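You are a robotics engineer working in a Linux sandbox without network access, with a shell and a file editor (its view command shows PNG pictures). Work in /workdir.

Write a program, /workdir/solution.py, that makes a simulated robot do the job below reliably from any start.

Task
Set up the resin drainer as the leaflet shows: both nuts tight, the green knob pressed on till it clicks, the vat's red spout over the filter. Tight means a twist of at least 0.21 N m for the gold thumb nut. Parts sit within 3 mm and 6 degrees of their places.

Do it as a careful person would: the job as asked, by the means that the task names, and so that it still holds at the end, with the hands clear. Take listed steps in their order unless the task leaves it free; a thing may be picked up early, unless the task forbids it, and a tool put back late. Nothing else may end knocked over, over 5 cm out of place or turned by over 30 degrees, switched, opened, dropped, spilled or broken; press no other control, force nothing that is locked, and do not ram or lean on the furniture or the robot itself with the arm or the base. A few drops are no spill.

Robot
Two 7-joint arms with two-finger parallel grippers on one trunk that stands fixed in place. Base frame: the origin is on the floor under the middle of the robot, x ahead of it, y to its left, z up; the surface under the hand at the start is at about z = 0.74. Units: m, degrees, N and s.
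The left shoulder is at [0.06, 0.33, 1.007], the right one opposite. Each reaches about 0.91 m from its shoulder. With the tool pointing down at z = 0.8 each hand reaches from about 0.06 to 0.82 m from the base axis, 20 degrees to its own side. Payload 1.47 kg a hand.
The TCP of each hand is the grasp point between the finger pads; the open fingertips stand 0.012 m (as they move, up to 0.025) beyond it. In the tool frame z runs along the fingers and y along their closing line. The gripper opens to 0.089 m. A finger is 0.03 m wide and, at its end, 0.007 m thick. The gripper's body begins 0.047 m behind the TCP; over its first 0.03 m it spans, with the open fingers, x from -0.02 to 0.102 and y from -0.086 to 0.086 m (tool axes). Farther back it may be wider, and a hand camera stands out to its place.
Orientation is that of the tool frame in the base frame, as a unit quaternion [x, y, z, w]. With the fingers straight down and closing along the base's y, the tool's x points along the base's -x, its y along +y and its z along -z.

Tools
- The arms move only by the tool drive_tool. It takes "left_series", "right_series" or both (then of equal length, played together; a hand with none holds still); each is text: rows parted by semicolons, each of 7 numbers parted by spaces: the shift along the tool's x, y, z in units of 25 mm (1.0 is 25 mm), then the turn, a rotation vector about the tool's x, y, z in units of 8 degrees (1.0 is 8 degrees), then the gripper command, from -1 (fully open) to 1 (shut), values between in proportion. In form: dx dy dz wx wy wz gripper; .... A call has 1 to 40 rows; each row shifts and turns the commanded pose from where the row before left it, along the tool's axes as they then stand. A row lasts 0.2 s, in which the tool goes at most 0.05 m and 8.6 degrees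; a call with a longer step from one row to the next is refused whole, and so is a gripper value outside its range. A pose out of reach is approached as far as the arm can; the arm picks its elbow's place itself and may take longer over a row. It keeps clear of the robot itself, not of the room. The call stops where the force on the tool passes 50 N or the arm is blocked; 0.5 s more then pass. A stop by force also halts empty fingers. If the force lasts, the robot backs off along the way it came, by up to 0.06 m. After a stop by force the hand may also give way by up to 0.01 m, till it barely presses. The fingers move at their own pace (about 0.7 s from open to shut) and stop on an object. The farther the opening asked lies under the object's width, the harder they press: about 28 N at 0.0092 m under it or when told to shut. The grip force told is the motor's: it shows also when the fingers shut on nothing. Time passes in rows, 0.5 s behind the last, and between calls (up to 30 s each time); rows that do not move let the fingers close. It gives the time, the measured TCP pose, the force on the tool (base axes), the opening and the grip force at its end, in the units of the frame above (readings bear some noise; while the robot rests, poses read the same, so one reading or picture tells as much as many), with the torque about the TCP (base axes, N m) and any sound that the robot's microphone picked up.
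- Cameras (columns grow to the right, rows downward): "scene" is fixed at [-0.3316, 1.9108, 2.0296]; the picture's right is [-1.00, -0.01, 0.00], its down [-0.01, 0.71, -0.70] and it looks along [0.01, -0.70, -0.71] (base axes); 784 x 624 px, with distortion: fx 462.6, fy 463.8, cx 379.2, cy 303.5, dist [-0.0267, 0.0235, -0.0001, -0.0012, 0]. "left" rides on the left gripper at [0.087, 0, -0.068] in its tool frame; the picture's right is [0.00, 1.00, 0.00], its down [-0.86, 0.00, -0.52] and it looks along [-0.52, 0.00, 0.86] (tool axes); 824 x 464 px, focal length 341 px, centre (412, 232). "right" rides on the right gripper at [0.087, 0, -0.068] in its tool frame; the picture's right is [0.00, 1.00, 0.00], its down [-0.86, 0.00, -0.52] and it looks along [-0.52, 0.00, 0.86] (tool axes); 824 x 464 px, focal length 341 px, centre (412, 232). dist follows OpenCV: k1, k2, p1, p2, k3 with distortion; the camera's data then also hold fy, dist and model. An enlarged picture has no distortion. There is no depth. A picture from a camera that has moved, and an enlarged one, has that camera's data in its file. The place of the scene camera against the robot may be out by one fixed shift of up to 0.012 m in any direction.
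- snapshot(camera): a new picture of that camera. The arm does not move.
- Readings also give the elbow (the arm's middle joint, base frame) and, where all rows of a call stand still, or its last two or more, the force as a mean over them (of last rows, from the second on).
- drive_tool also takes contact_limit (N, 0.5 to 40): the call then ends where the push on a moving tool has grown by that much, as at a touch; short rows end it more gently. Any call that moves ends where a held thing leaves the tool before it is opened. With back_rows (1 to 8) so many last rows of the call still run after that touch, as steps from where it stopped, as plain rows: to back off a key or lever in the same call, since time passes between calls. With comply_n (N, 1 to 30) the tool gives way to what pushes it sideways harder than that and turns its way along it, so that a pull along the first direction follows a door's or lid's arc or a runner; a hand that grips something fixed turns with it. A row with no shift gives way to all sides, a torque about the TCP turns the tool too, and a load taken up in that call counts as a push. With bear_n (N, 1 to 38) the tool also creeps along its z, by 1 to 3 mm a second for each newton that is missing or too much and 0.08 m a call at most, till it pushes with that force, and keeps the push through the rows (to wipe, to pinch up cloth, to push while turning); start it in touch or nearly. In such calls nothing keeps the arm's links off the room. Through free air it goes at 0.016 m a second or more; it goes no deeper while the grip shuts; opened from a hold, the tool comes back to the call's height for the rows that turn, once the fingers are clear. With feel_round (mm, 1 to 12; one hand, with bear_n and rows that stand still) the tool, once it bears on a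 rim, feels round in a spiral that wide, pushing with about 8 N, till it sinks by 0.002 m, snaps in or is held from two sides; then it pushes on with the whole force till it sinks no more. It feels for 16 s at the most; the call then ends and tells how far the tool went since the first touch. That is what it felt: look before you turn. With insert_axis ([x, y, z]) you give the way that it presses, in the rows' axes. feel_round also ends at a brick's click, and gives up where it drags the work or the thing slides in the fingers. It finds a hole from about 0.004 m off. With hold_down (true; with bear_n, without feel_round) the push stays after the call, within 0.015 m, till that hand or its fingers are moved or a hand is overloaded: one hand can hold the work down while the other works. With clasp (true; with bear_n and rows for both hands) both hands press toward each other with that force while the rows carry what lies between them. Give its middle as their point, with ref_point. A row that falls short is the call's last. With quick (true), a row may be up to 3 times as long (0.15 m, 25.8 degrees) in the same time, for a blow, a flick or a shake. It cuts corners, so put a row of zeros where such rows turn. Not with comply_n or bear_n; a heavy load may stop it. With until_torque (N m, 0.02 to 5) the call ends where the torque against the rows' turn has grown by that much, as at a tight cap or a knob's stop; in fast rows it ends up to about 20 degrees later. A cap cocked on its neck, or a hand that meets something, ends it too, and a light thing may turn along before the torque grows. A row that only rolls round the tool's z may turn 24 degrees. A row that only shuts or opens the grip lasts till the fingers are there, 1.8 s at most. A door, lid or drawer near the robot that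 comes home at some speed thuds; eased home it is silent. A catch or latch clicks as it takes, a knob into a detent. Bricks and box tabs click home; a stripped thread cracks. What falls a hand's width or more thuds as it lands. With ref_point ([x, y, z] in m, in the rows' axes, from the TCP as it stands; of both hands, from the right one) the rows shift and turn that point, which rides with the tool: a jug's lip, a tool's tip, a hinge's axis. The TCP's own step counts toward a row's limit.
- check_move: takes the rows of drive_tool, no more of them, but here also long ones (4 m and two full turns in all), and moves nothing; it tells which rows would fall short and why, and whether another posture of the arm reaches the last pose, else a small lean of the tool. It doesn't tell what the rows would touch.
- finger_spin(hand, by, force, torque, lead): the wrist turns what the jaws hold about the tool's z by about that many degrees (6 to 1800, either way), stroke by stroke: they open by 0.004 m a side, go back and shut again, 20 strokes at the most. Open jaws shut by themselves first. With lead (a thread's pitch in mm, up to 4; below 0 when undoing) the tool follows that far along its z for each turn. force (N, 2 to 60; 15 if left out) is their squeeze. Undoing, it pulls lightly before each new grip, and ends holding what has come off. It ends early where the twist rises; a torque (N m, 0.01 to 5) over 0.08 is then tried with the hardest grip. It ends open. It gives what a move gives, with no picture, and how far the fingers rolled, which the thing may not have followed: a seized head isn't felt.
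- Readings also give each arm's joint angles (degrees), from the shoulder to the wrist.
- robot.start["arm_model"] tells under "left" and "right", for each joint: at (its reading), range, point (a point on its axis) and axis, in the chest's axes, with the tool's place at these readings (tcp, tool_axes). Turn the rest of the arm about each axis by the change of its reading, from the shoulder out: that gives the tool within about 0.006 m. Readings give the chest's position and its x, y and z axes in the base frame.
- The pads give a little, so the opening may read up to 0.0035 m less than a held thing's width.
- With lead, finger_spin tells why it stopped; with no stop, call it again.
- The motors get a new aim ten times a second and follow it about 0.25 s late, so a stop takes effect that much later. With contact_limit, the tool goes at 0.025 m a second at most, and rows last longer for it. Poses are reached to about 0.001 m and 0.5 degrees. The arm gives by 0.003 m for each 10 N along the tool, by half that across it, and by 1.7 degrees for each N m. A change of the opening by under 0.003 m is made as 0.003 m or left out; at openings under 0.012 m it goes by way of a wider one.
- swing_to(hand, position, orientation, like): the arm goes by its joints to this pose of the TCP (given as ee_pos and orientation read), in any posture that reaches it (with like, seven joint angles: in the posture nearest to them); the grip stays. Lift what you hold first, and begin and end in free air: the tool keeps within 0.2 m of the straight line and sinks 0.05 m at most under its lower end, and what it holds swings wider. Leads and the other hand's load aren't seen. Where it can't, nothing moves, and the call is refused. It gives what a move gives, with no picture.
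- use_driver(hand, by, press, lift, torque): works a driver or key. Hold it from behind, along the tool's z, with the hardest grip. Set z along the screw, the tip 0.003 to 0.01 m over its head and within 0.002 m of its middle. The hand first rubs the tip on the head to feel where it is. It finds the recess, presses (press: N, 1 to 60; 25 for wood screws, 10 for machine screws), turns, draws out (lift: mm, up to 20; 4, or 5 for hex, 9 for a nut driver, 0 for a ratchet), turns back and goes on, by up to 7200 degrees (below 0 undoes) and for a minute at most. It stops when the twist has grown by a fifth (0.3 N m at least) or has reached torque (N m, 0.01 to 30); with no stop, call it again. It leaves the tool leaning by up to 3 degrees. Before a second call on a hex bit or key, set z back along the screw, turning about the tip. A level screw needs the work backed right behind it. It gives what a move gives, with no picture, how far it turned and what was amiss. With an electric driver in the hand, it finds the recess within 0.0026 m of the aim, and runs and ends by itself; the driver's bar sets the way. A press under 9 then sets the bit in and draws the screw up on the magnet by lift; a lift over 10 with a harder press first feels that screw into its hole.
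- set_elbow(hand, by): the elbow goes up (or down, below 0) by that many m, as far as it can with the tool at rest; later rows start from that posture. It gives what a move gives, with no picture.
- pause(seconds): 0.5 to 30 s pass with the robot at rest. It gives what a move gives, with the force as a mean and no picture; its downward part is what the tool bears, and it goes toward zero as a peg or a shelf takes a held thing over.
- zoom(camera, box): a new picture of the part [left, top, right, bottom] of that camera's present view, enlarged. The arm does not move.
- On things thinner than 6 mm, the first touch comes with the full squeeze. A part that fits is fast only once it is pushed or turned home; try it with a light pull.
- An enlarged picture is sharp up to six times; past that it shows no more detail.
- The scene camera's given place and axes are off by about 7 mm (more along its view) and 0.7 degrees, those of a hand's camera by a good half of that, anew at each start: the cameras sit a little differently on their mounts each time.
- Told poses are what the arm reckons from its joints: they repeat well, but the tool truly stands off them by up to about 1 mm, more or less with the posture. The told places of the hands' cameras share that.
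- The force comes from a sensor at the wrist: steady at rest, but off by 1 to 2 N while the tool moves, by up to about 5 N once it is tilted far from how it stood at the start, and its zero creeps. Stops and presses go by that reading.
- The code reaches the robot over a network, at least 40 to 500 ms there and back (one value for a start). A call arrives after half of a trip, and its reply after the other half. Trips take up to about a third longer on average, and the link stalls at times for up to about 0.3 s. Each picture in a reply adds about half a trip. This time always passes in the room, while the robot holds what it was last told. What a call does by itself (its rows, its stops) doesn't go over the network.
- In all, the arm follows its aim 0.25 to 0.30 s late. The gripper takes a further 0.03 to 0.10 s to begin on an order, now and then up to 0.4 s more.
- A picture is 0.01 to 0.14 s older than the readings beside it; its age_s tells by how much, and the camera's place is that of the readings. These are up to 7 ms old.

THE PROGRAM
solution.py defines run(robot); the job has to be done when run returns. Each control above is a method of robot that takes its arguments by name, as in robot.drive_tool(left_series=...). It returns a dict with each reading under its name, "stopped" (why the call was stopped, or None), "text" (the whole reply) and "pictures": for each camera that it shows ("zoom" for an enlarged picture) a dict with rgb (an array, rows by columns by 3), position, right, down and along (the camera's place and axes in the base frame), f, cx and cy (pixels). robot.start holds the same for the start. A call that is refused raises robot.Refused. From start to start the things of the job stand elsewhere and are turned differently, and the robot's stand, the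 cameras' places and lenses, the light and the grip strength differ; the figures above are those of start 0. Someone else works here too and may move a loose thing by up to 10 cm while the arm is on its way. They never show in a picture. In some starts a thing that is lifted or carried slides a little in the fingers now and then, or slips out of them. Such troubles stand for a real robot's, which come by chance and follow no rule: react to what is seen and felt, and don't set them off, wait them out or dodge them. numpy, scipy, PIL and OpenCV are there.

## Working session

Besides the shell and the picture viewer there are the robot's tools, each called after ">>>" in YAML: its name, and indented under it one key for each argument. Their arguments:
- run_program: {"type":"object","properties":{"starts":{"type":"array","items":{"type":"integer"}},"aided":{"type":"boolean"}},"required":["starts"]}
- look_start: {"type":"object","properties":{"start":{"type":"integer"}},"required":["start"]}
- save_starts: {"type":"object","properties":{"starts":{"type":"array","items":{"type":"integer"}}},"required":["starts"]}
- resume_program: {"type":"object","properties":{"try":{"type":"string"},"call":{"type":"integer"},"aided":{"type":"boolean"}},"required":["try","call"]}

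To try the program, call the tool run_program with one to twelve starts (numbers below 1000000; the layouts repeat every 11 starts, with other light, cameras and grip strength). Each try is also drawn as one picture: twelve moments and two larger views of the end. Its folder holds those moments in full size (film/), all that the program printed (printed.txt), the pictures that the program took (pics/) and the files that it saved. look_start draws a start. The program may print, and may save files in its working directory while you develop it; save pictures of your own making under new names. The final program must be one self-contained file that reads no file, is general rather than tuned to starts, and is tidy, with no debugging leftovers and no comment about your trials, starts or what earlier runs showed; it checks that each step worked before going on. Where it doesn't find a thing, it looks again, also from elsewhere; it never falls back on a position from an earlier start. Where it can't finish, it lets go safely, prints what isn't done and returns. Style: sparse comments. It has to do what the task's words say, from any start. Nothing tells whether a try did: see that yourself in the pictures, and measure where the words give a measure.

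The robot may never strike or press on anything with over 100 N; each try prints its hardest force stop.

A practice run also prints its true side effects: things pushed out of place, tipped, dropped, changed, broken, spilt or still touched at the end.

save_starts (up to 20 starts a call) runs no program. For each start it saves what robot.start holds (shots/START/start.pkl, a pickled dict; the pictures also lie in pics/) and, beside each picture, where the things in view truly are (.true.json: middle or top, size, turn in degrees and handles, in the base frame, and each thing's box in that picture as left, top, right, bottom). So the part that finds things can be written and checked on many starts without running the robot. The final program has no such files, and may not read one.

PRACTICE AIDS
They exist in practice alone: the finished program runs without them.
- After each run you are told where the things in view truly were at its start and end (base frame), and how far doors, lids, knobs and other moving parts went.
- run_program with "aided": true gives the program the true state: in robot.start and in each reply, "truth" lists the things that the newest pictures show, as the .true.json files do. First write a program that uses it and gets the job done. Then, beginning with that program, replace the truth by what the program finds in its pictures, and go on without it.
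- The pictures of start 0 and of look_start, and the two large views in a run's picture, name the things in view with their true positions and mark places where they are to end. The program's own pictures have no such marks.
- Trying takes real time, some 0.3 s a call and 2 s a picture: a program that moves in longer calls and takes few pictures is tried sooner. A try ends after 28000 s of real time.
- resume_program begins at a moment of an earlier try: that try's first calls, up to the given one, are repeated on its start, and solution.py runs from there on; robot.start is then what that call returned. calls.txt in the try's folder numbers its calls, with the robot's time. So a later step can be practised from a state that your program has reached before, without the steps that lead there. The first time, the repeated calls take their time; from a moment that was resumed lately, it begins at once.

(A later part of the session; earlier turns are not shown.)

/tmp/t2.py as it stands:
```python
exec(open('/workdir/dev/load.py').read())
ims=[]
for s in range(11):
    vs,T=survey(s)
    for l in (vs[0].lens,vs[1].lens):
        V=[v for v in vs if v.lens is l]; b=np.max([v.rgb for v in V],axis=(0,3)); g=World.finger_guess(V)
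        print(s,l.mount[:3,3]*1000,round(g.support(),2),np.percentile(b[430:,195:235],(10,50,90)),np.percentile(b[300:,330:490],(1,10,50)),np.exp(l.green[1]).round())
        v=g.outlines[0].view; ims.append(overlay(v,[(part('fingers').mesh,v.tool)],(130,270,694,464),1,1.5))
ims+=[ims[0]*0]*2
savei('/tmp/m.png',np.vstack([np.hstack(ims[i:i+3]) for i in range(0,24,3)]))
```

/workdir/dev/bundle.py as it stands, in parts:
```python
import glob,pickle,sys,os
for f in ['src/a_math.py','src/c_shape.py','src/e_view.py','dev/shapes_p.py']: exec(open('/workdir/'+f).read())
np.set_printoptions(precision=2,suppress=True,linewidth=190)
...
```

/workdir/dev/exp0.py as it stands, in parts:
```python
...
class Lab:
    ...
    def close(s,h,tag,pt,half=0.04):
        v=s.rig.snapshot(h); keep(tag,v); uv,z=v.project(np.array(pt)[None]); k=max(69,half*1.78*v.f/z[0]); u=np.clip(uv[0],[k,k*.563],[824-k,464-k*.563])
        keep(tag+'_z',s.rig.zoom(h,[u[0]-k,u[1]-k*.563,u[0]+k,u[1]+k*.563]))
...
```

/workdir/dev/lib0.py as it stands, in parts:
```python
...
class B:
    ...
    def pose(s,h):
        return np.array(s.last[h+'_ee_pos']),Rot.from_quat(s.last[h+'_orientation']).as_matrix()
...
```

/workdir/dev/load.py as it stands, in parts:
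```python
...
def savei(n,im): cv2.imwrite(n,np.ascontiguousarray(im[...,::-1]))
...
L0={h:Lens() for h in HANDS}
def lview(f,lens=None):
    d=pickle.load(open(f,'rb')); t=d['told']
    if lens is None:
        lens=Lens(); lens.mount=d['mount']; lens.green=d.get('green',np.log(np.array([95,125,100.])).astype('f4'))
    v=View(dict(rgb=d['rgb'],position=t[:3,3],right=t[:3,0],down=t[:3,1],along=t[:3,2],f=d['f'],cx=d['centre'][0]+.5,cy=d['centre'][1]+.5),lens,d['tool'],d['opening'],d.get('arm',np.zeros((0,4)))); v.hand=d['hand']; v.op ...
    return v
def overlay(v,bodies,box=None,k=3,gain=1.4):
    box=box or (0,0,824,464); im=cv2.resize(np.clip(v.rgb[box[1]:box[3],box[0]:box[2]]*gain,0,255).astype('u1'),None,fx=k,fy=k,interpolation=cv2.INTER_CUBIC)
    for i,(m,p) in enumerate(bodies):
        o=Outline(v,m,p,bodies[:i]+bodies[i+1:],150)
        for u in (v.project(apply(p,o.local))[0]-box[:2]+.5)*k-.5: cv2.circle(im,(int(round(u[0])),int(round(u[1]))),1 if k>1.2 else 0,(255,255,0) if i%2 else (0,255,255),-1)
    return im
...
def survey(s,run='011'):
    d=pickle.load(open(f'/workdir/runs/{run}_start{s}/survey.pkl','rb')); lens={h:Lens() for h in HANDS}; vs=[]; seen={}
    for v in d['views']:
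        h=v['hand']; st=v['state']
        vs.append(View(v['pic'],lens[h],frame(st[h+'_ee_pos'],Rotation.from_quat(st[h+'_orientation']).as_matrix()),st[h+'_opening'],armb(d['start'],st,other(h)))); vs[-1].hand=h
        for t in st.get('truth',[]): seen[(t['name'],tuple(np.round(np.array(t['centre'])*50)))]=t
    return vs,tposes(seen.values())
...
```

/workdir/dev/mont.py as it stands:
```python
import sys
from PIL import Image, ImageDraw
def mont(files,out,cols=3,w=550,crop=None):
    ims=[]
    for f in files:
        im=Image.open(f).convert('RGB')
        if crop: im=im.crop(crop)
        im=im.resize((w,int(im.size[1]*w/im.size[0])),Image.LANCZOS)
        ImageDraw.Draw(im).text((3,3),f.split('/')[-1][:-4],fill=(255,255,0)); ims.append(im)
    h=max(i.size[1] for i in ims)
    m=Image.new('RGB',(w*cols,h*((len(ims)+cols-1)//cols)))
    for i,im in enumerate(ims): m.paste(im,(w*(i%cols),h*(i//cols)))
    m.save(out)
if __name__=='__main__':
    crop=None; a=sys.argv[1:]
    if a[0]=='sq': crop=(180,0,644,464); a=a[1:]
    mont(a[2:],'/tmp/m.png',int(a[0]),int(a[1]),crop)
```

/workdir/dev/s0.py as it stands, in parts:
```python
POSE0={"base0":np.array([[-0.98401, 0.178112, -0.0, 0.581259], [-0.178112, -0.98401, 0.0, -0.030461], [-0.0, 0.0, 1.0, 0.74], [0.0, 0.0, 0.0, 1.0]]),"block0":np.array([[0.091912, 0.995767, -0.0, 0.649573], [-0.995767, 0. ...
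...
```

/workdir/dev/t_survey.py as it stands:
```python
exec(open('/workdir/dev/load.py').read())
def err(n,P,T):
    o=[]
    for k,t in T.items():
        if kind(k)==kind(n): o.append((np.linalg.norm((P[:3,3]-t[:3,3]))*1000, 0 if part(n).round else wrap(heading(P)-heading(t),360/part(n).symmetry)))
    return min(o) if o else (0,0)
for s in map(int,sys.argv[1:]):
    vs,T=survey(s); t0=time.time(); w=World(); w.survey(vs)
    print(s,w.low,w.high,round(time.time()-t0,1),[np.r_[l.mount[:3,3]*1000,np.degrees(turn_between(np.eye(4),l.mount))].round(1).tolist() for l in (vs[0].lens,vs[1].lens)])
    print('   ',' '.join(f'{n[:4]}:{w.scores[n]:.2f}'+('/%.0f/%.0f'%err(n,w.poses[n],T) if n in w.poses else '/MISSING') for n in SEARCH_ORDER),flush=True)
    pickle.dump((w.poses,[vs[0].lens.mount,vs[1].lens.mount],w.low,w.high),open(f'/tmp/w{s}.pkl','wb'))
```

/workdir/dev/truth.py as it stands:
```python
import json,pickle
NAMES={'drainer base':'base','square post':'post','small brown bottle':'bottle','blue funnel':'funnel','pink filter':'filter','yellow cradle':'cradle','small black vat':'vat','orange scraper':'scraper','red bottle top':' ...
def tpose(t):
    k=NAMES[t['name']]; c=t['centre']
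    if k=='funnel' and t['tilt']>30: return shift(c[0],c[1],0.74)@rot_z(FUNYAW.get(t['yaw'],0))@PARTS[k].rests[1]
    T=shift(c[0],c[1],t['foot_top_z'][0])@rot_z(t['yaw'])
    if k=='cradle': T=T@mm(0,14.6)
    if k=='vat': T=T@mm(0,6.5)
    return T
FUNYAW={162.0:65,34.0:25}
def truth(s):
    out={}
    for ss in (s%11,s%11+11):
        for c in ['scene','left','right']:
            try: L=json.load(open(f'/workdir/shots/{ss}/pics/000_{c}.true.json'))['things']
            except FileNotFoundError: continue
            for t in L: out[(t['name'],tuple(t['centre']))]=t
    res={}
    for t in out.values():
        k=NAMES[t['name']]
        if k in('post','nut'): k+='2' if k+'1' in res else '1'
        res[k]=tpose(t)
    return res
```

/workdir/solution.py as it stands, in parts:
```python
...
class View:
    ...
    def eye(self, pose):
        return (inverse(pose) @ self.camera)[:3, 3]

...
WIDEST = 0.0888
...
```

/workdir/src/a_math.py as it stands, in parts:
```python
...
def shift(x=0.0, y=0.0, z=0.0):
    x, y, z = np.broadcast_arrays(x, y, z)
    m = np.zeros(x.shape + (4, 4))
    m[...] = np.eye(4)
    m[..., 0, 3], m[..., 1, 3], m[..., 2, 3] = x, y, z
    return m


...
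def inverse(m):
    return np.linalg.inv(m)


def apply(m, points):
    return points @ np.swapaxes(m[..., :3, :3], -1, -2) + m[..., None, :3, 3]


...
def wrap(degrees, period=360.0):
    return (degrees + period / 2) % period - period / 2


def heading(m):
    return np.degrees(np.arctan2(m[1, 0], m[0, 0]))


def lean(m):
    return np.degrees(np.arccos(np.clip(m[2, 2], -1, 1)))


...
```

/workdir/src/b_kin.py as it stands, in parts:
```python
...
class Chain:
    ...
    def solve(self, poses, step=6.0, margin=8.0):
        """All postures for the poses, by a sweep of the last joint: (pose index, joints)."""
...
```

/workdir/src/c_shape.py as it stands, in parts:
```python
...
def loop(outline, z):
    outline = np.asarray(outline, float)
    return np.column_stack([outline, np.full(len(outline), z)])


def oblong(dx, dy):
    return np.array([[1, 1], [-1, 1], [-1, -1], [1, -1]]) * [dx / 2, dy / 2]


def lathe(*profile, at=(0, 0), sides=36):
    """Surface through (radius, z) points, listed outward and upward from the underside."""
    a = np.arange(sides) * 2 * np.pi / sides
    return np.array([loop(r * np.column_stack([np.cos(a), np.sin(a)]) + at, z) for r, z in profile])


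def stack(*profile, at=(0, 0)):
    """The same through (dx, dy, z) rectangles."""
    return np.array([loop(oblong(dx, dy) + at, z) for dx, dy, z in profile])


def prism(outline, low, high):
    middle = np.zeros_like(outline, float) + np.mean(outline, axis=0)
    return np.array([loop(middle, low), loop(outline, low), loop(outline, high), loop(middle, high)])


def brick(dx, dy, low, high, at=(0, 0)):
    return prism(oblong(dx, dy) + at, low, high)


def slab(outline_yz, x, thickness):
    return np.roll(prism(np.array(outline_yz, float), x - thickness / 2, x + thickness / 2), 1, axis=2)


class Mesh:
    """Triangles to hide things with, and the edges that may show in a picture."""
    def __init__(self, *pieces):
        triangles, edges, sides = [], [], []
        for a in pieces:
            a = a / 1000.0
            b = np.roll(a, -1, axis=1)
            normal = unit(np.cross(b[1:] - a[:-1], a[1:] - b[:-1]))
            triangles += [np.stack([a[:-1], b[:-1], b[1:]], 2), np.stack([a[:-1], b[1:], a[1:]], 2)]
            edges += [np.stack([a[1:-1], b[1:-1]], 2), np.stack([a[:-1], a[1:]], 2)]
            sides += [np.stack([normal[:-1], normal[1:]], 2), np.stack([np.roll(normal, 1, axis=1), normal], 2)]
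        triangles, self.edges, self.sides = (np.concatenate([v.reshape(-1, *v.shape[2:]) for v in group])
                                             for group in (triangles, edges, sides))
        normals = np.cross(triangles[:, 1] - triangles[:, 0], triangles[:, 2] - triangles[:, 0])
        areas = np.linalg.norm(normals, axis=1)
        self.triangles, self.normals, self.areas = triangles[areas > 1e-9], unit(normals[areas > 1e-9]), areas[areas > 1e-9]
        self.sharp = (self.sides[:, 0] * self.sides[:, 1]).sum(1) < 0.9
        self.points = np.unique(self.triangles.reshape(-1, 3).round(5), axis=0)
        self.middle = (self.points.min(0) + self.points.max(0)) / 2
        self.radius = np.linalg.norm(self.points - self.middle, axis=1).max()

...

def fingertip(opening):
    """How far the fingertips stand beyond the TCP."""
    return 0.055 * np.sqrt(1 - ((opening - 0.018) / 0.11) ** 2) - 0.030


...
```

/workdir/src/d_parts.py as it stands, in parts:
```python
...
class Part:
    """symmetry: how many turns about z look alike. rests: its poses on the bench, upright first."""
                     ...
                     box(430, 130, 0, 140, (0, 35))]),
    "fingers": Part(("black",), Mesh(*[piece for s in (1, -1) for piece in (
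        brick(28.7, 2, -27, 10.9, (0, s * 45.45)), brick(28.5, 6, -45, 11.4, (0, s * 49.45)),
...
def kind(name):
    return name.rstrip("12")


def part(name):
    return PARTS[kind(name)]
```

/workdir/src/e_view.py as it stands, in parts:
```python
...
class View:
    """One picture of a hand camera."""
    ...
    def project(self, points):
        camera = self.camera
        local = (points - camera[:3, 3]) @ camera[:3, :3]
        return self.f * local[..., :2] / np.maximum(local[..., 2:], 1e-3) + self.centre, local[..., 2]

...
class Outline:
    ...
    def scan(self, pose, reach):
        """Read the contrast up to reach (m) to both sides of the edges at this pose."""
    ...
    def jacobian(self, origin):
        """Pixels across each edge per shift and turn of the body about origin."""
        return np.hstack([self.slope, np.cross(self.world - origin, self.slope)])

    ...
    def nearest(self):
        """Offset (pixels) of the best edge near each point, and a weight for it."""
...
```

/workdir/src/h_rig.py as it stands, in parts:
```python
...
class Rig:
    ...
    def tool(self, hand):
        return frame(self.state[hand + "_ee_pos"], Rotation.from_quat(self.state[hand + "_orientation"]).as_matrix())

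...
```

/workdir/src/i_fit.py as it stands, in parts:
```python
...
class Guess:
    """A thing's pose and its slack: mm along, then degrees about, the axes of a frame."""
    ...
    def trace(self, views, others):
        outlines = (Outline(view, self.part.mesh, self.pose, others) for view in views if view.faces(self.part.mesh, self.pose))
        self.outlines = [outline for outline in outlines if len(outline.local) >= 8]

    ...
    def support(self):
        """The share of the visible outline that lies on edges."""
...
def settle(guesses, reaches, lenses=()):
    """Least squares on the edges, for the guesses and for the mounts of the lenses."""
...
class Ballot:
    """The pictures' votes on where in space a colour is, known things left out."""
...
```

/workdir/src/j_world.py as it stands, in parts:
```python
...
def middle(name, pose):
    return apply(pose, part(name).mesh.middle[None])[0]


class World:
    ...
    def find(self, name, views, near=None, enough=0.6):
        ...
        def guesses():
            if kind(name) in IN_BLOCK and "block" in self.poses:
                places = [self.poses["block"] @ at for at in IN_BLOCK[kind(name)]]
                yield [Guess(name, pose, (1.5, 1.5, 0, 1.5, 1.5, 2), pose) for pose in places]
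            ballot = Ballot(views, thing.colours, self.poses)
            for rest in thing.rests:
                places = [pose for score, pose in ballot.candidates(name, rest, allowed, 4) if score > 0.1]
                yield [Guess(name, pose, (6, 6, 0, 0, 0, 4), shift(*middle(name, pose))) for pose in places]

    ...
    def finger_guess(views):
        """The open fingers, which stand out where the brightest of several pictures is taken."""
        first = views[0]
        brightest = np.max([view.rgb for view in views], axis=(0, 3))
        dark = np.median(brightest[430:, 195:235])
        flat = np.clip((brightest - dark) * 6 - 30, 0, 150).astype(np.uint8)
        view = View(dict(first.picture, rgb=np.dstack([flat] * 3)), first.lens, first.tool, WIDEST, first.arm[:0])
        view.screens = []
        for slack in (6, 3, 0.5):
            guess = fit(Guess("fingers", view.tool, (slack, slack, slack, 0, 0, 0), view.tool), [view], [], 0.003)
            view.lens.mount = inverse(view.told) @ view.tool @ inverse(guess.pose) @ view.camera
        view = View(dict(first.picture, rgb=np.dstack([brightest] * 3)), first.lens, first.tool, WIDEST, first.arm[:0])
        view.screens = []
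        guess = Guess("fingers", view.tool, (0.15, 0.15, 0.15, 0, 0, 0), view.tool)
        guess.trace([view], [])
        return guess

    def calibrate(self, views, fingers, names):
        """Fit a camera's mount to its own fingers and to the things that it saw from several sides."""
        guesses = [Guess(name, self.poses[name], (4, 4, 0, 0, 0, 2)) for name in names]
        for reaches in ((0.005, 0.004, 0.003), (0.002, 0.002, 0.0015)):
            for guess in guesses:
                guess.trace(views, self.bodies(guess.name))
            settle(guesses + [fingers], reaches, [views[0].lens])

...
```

View /tmp/m.png

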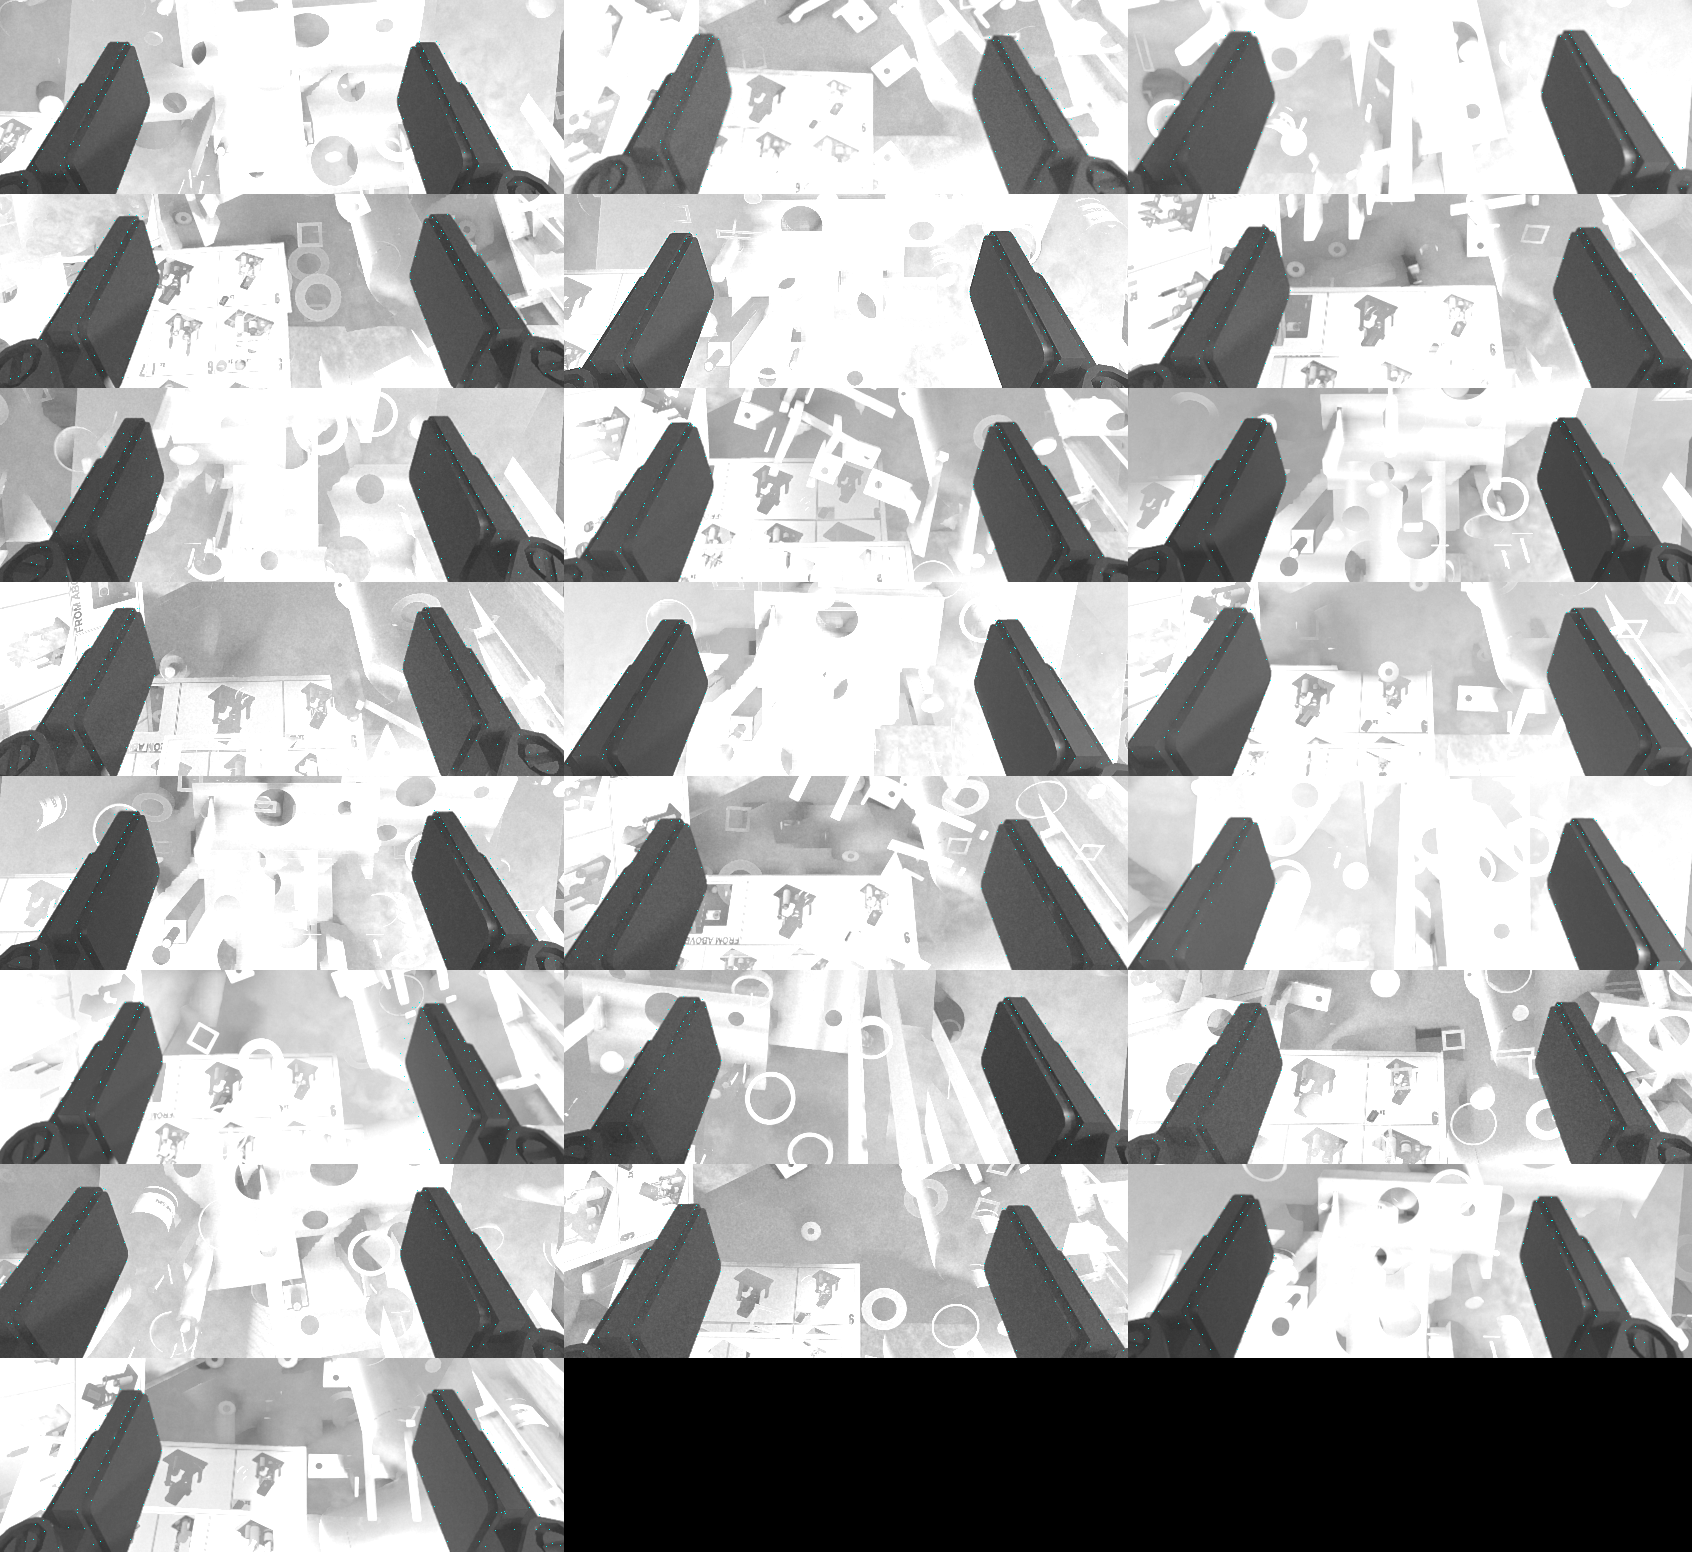

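```bash
cd /workdir; python3 - <<'E'
s=open('src/c_shape.py').read()
s=s.replace('''def fingertip(opening):''','''class Wire(Mesh):
    """Bare lines, for an outline that is always seen from the same place."""

    def __init__(self, *lines):
        super().__init__(*[np.array([line, line], float) + [[[0, 0, 0]], [[0.1, 0, 0]]] for line in lines])
        self.edges = np.concatenate([np.stack([line[:-1], line[1:]], 1) for line in lines]) / 1000

    def facing(self, eye):
        return self.triangles[:0], np.arange(len(self.edges))


def fingertip(opening):''')
s=s.replace('.sum(1) < 0.9','.sum(1) < 0.75')
s=s.replace('''def prism(''','''def bar(*profile):
    """The same through (dx, dy, corner radius, z) rounded rectangles."""
    a = np.radians(np.arange(4)[:, None] * 90 + np.linspace(0, 90, 4))
    arcs = np.stack([np.cos(a), np.sin(a)], -1)
    return np.array([loop((oblong(dx - 2 * r, dy - 2 * r)[:, None] + r * arcs).reshape(-1, 2), z)
                     for dx, dy, r, z in profile])


def prism(''')
open('src/c_shape.py','w').write(s)
s=open('src/d_parts.py').read()
i=s.index('    "fingers": Part'); j=s.index('}\n',i)
s=s[:i]+'''    "fingers": Part(("black",), Wire(*[np.array(line) * [1, s, 1] for s in (1, -1) for line in (
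        [(-14.4, 44.45, -25), (-14.4, 44.45, 10.9), (13, 44.45, 10.9)],
        [(14.25, 47, 11.4), (14.25, 52.4, 11.4), (14.25, 52.4, 0)], [(12.2, 55.2, -4), (12.2, 55.2, -23)])]), []),
'''+s[j:]
open('src/d_parts.py','w').write(s)
s=open('src/j_world.py').read()
old=s[s.index('        first = views[0]\n'):s.index('    def calibrate')]
new='''        first, brightest = views[0], np.max([view.rgb for view in views], axis=(0, 3))
        dark = np.percentile(brightest[380:], 15)
        flat = np.clip((brightest - dark) * 2 + 120, 120, 220).astype(np.uint8)
        view = View(dict(first.picture, rgb=np.dstack([flat] * 3)), first.lens, first.tool, WIDEST, first.arm[:0])
        view.screens = []
        for slack in (6, 3, 0.5):
            guess = fit(Guess("fingers", view.tool, (slack, slack, slack, 0, 0, 0), view.tool), [view], [], 0.003)
            view.lens.mount = inverse(view.told) @ view.tool @ inverse(guess.pose) @ view.camera
        guess = Guess("fingers", view.tool, (0.15, 0.15, 0.15, 0, 0, 0), view.tool)
        guess.trace([view], [])
        return guess

'''
s=s.replace(old,new)
s=s.replace("[Guess(name, pose, (6, 6, 0, 0, 0, 4), shift(*middle(name, pose))) for pose in places]","[Guess(name, pose, (slack, slack, 0, 0, 0, 4), shift(*middle(name, pose))) for pose in places]")
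s=s.replace("            ballot = Ballot(views, thing.colours, self.poses)\n","            ballot, slack = Ballot(views, thing.colours, self.poses), max(6, 90 * thing.mesh.radius)\n")
open('src/j_world.py','w').write(s)
E
sed -i 's/; v=g.outlines.*//; /ims/d; /savei/d' /tmp/t2.py; sed -i 's/,np.percentile(b\[430.*/)/' /tmp/t2.py;  python3 /tmp/t2.py | paste - -
```

```text
0 [ 3.07  -5.552 -3.575] 1.0	0 [-2.517 -4.559 -6.43 ] 1.0
1 [ 1.329 -0.366  5.222] 1.0	1 [-0.079  0.791 -1.506] 1.0
2 [ 1.711 -2.611  0.796] 1.0	2 [-3.841 -0.368  5.248] 1.0
3 [-1.32  -1.537 -4.195] 1.0	3 [ 1.481 -2.18   3.371] 1.0
4 [-0.996 -0.943 -1.22 ] 1.0	4 [ 0.542  0.217 -2.845] 0.99
5 [ 1.544 -2.093  5.518] 1.0	5 [-0.401  1.508  9.536] 1.0
6 [-0.758 -2.691 -0.863] 1.0	6 [ 0.674 -2.552  9.143] 1.0
7 [ 0.036 -2.613  8.237] 1.0	7 [-0.488 -2.46  -4.359] 1.0
8 [-1.652  0.383  2.756] 1.0	8 [-0.    -2.245 -0.395] 1.0
9 [5.358 3.008 8.002] 1.0	9 [-2.703 -3.368  4.58 ] 1.0
10 [ 4.111 -1.975 -4.156] 1.0	10 [-2.452 -1.769 -1.867] 1.0
```

```bash
cd /workdir; export OMP_NUM_THREADS=1 OPENBLAS_NUM_THREADS=1; python3 dev/t_survey.py 0 1 2 3 4 5 > /tmp/a.txt 2>&1 & python3 dev/t_survey.py 6 7 8 9 10 > /tmp/b.txt 2>&1; wait; cat /tmp/a.txt /tmp/b.txt | grep -v '^ '; grep -o '[a-z0-9]*:[^ ]*MISSING' /tmp/a.txt /tmp/b.txt
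cat > dev/shapefit.py <<'E'
exec(open('/workdir/dev/load.py').read()); exec(open('dev/s0.py').read())
P0={ (k[:-1]+str(int(k[-1])+1) if k[:-1] in('post','nut') else k.rstrip('0')):v for k,v in POSE0.items()}
SH={
'scraper':([4,50,35,22,54,13,22,2.5,123.5],lambda t,w,z1,w2,z2,dx,dy,r,top:Mesh(stack((0,0,0),(t,w,0),(t,w,z1),(t,w2,z2),(0,0,z2)),bar((0,0,0,z2),(dx-3,dy-3,1,z2),(dx,dy,2.5,z2+2),(dx,dy,2.5,top-2),(dx-1.5,dy-1.5,2,top-.6),(dx-4,dy-4,1,top),(0,0,0,top)))),
'spindle':([16,129,14,132,6,141.5,4.7,143],lambda r,z1,r2,z2,rp,z3,r3,top:Mesh(lathe((0,0),(r,0),(r,z1),(r2,z2),(rp,z2),(rp,z3),(r3,top),(0,top)))),
'cap':([16.5,17.2,15.5,18.2],lambda r,z1,r2,top:Mesh(lathe((0,0),(r,0),(r,z1),(r2,top),(0,top)))),
'knob':([21,14,20,15.5],lambda r,z1,r2,z2:Mesh(lathe((0,0),(r,0),(r,z1),(r2,z2),(11,z2+2.3),(0,z2+3)))),
'nut':([13.9,4,14,4.2],lambda r,z1,top,ri:Mesh(lathe((ri,0),(8,0),(8,z1),(r,z1),(r,top),(ri,top),(ri,0)))),
'funnel':([8.8,18,15,21.3,11.5,30,45.2,55.2,27.6],lambda a,b,c,d,e,r,f,top,ri:Mesh(lathe((0,0),(a,0),(a,b),(c,b),(c,d),(e,d),(r,f),(r,top),(ri,top),(ri,46),(8,21)))),
'bottle':([27,70,13.5,80,100,10.1],lambda r,z1,n,z2,top,ri:Mesh(lathe((0,0),(r,0),(r,z1),(n,z2),(n,top),(ri,top),(ri,60)))),
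'filter':([26.7,27,30,38,24.4,18,18],lambda a,b,r,top,ri,c,d:Mesh(lathe((0,0),(10,0),(24,d),(a,d),(a,b),(r,b),(r,top),(ri,top),(ri,c),(0,5)))),
'post':([19.5,162,3.8,183.5],lambda w,h,r,top:Mesh(brick(w,w,0,h),lathe((0,h),(r,h),(r,top),(0,top),sides=18))),
'roll':([29,110,17.4],lambda r,h,ri:Mesh(lathe((ri,0),(r,0),(r,h),(ri,h),(ri,0)))),
'vat':([92,140,27,68,116,3.3,26,13,13,19,20],lambda a,b,h,c,d,f,sw,sl,s0,s1,x:Mesh(stack((0,0,0),(a,b,0),(a,b,h),(c,d,h),(c,d,f),(0,0,f)),brick(sw,sl,s0,s1,(0,-70-sl/2)))),
'leaflet':([-97,0,41,264,420],lambda y0,z0,y1,z1,w:Mesh(slab([(y0,z0),(y0+2,z0),(y1+2,z1),(y1,z1)],0,w))),
}
names=sys.argv[1:]; groups={n:[] for n in names}
for s in (0,2,3,4,5,7,8,10):
    vs,T=survey(s); P,M,lo,hi=pickle.load(open(f'/tmp/w{s}.pkl','rb')); vs[0].lens.mount,vs[1].lens.mount=M
    if s==0: L0={'left':vs[0].lens,'right':vs[1].lens}; W0=P
    for n,p in P.items():
        if kind(n) in names and lean(p)<10 and (kind(n)!='vat' or abs(wrap(heading(p)-heading(T['vat'])))<9):
            groups[kind(n)].append((Guess(n,p,(2,2,0,1,1,2) if kind(n) in IN_BLOCK else (2,2,0,0,0,2)),vs,[(part(k).mesh,q) for k,q in P.items() if k!=n]))
def lv(f): return lview(f,L0[pickle.load(open(f,'rb'))['hand']])
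for k in names:
    p=np.array(SH[k][0],float); f=SH[k][1]; G=groups[k]; n={'nut':'nut2','post':'post1'}.get(k,k); close=[]
    part(k).mesh=f(*p)
    if k!='leaflet':
        blk=[(part('block').mesh,W0['block'])]; inb=k in IN_BLOCK
        a=lv(f'runs/009_start0/{n}_pre.pkl'); g=fit(Guess(n,P0[n],(2,2,0,1,1,2) if inb else (2,2,0,0,0,2)),[a],blk); close=[(g,[a],blk)]
        if k!='roll':
            b=lv(f'runs/009_start0/{n}_held.pkl'); h=fit(Guess(n,shift(0,0,0.05)@g.pose,(2,2,0.5,1,1,2) if inb else (2,2,0.5,0.3,0.3,2)),[b],[]); close.append((h,[b],[]))
            for t in ('over','rim'):
                c=lv(f'runs/009_start0/{n}_{t}.pkl'); close.append((fit(Guess(n,c.tool@inverse(b.tool)@h.pose,(1,1,0.5,.5,.5,1)),[c],[]),[c],[]))
    G=G+close*2
    for it in range(7):
        m=f(*p); part(k).mesh=m; ms=[f(*(p+0.01*e)) for e in np.eye(len(p))]; H=np.eye(len(p))*0.3; r=np.zeros(len(p)); reach=(0.02 if k=='leaflet' else 0.003) if it<3 else 0.0015
        for g,vs,oth in G:
            g.trace(vs,oth); settle([g],(reach,)); A=[];B=[];W=[]
            for o in g.outlines:
                o.scan(g.pose,reach); d,w=o.nearest(); nz=np.hypot(0.4,reach/8*o.scale)
                J=np.stack([(((x.edges[o.edge,0]*(1-o.share)+x.edges[o.edge,1]*o.share-o.local)@g.pose[:3,:3].T)*o.slope).sum(1)/0.01 for x in ms],1)
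                A.append(np.hstack([J,o.jacobian(g.origin)@g.basis])/nz[:,None]);B.append(d/nz);W.append(w/(1+(d/nz)**2/3)**1.5*min(.5,np.sqrt(12/len(d))))
            if not A: continue
            A,B,W=map(np.concatenate,(A,B,W)); N=A.T*W@A; v=A.T*W@B; q=len(p); D=np.linalg.inv(N[q:,q:]+np.eye(6))
            H+=N[:q,:q]-N[:q,q:]@D@N[q:,:q]; r+=v[:q]-N[:q,q:]@D@(v[q:]-g.moved)
        p=p+np.linalg.solve(H,r)
    print(k,p.round(1).tolist(),np.sqrt(np.diag(np.linalg.inv(H))).round(2),[round(float(g.support()),2) for g,_,_ in G[:-len(close) or None]],flush=True)
    ims=[]
    for x,(v,),oth in close:
        uv=v.project(apply(x.pose,m.points))[0]; c=(uv.min(0)+uv.max(0))/2; r=min(231,(uv.max(0)-uv.min(0)).max()/2+10); c=np.clip(c,r,v.size-r-1)
        box=tuple(int(t) for t in (*(c-r),*(c+r))); ims.append(cv2.resize(overlay(v,[(m,x.pose)],box,470/(2*r),1.3),(470,470)))
    if ims: savei(f'/tmp/sh_{k}.png',np.hstack(ims[:2]))
E
python3 dev/shapefit.py scraper spindle cap knob nut leaflet > /tmp/a.txt 2>&1 & python3 dev/shapefit.py funnel bottle filter post roll vat > /tmp/b.txt 2>&1; wait; cat /tmp/a.txt /tmp/b.txt; python3 dev/mont.py 2 940 /tmp/sh_{scraper,spindle,knob,nut,funnel,post}.png
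```

```text
0 [ 0.215 -0.65 ] [1.005 0.895] 16.1 [[2.9, -4.4, -4.7, 0.4, 0.1, -0.1], [-3.6, -4.7, -6.2, -0.3, 0.4, -0.4]]
1 [ 0.205 -0.7  ] [1.005 0.535] 17.0 [[1.4, -0.2, 5.2, 0.0, -0.1, 0.2], [0.7, 0.7, -1.7, -0.1, -0.3, 0.6]]
2 [ 0.205 -0.6  ] [1.    0.895] 16.7 [[2.3, -2.3, 0.7, 0.1, -0.3, 0.1], [-3.8, 0.2, 4.2, 0.4, -0.1, -0.1]]
3 [ 0.21  -0.655] [1.005 0.895] 15.5 [[-1.1, -1.2, -5.3, -0.1, -0.0, 0.4], [1.0, -1.6, 2.2, 0.1, 0.1, -0.1]]
4 [ 0.21  -0.555] [1.005 0.895] 16.1 [[-1.0, -0.5, -2.1, 0.1, 0.0, 0.2], [0.8, -0.6, -3.3, -0.4, 0.1, 0.1]]
5 [ 0.205 -0.555] [1.005 0.685] 16.1 [[2.1, -2.4, 5.2, -0.2, -0.2, -0.1], [0.2, 1.2, 9.6, -0.5, -0.1, -0.1]]
6 [ 0.205 -0.55 ] [1.005 0.895] 15.5 [[-1.1, -2.3, -0.8, 0.1, 0.0, -0.1], [0.6, -2.1, 8.0, 0.4, -0.1, 0.0]]
7 [ 0.21 -0.65] [1.005 0.585] 15.7 [[-0.4, -2.0, 7.9, 0.2, 0.1, -0.1], [0.9, -3.0, -5.3, -0.1, -0.7, -0.2]]
8 [ 0.21  -0.755] [1.005 0.485] 15.6 [[-0.9, 0.5, 3.1, -0.0, -0.1, 0.1], [0.5, -2.4, -0.7, -0.5, 0.0, 0.3]]
9 [ 0.205 -0.695] [1.005 0.605] 16.4 [[3.8, 2.4, 8.8, -0.2, 0.4, -0.5], [-1.7, -2.6, 3.8, 0.3, -0.3, -0.1]]
10 [ 0.21  -0.555] [1.005 0.69 ] 16.4 [[3.1, -1.1, -4.4, 0.3, 0.4, -0.5], [-2.1, -1.8, -2.3, -0.2, 0.1, 0.2]]
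/tmp/b.txt:leaf:0.00/MISSING
scraper [4.1, 49.1, 35.9, 22.0, 56.0, 12.2, 20.4, 2.5, 124.1] [0.04 0.16 0.2  0.17 0.09 0.05 0.06 1.83 0.09] [0.87, 0.85, 0.89, 0.9, 0.84, 0.91, 0.9, 0.88, 0.99, 0.98, 1.0, 0.94]
spindle [16.0, 128.6, 13.2, 132.9, 6.0, 141.9, 4.8, 143.6] [0.02 0.12 0.03 0.06 0.03 0.21 0.06 0.1 ] [0.89, 0.88, 0.9, 0.84, 0.93, 0.87, 0.87, 0.89, 0.97, 0.97, 0.98, 0.98]
cap [16.1, 18.1, 16.6, 18.5] [0.05 0.11 0.03 0.08] [0.88, 0.97, 0.91, 0.88, 0.89, 0.95, 0.9, 0.88, 0.82, 1.0, 0.99, 0.98]
knob [20.1, 16.6, 20.1, 16.1] [0.03 0.11 0.02 0.07] [0.87, 0.89, 0.82, 0.93, 0.93, 0.87, 0.88, 0.92, 1.0, 0.84, 0.91, 0.91]
nut [13.9, 5.2, 14.6, 3.6] [0.02 0.09 0.06 0.04] [0.87, 0.89, 0.82, 0.69, 0.91, 0.93, 0.94, 0.89, 0.93, 0.87, 0.91, 0.94, 0.92, 0.9, 0.85, 0.87, 0.91, 1.0, 0.94, 0.95]
leaflet [-99.1, 3.5, 47.6, 258.7, 421.8] [0.62 0.05 0.62 0.1  0.05] [0.87, 0.72, 0.82, 0.72, 0.92, 0.85, 0.86, 0.85]
funnel [8.7, 17.7, 15.0, 20.9, 11.7, 30.2, 45.2, 55.0, 27.7] [0.07 0.09 0.05 0.08 0.08 0.03 0.11 0.05 0.04] [0.8, 0.78, 0.71, 0.77, 0.71, 0.8, 0.82, 0.93, 0.94, 0.96, 0.95]
bottle [26.8, 69.9, 13.4, 80.1, 100.2, 9.8] [0.02 0.06 0.02 0.08 0.05 0.04] [0.76, 0.87, 0.81, 0.78, 0.87, 0.77, 0.81, 0.8, 0.85, 0.75, 0.63, 0.64]
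filter [27.2, 26.9, 30.3, 38.7, 24.1, 19.1, 18.6] [0.11 0.12 0.02 0.04 0.02 0.07 0.18] [0.89, 0.76, 0.89, 0.83, 0.91, 0.86, 0.87, 0.89, 0.96, 0.85, 0.85, 0.85]
post [19.2, 161.5, 3.4, 182.5] [0.02 0.06 0.02 0.08] [0.89, 0.88, 0.9, 0.96, 0.9, 0.84, 0.9, 0.84, 0.94, 0.94, 0.89, 0.86, 0.92, 0.85, 0.91, 0.9, 0.94, 0.98, 0.96, 0.93]
roll [29.2, 110.5, 17.4] [0.02 0.04 0.03] [0.97, 0.95, 0.95, 0.98, 0.99, 0.97, 0.93, 0.99, 0.98]
vat [91.7, 139.5, 27.4, 68.2, 115.7, 3.3, 28.1, 13.3, 15.4, 17.1, 20.0] [0.05 0.06 0.03 0.06 0.08 0.05 0.22 0.15 0.44 0.18 1.83] [0.8, 0.75, 0.81, 0.86, 0.84, 0.78, 0.74, 0.68, 0.77, 0.91, 0.91]
```

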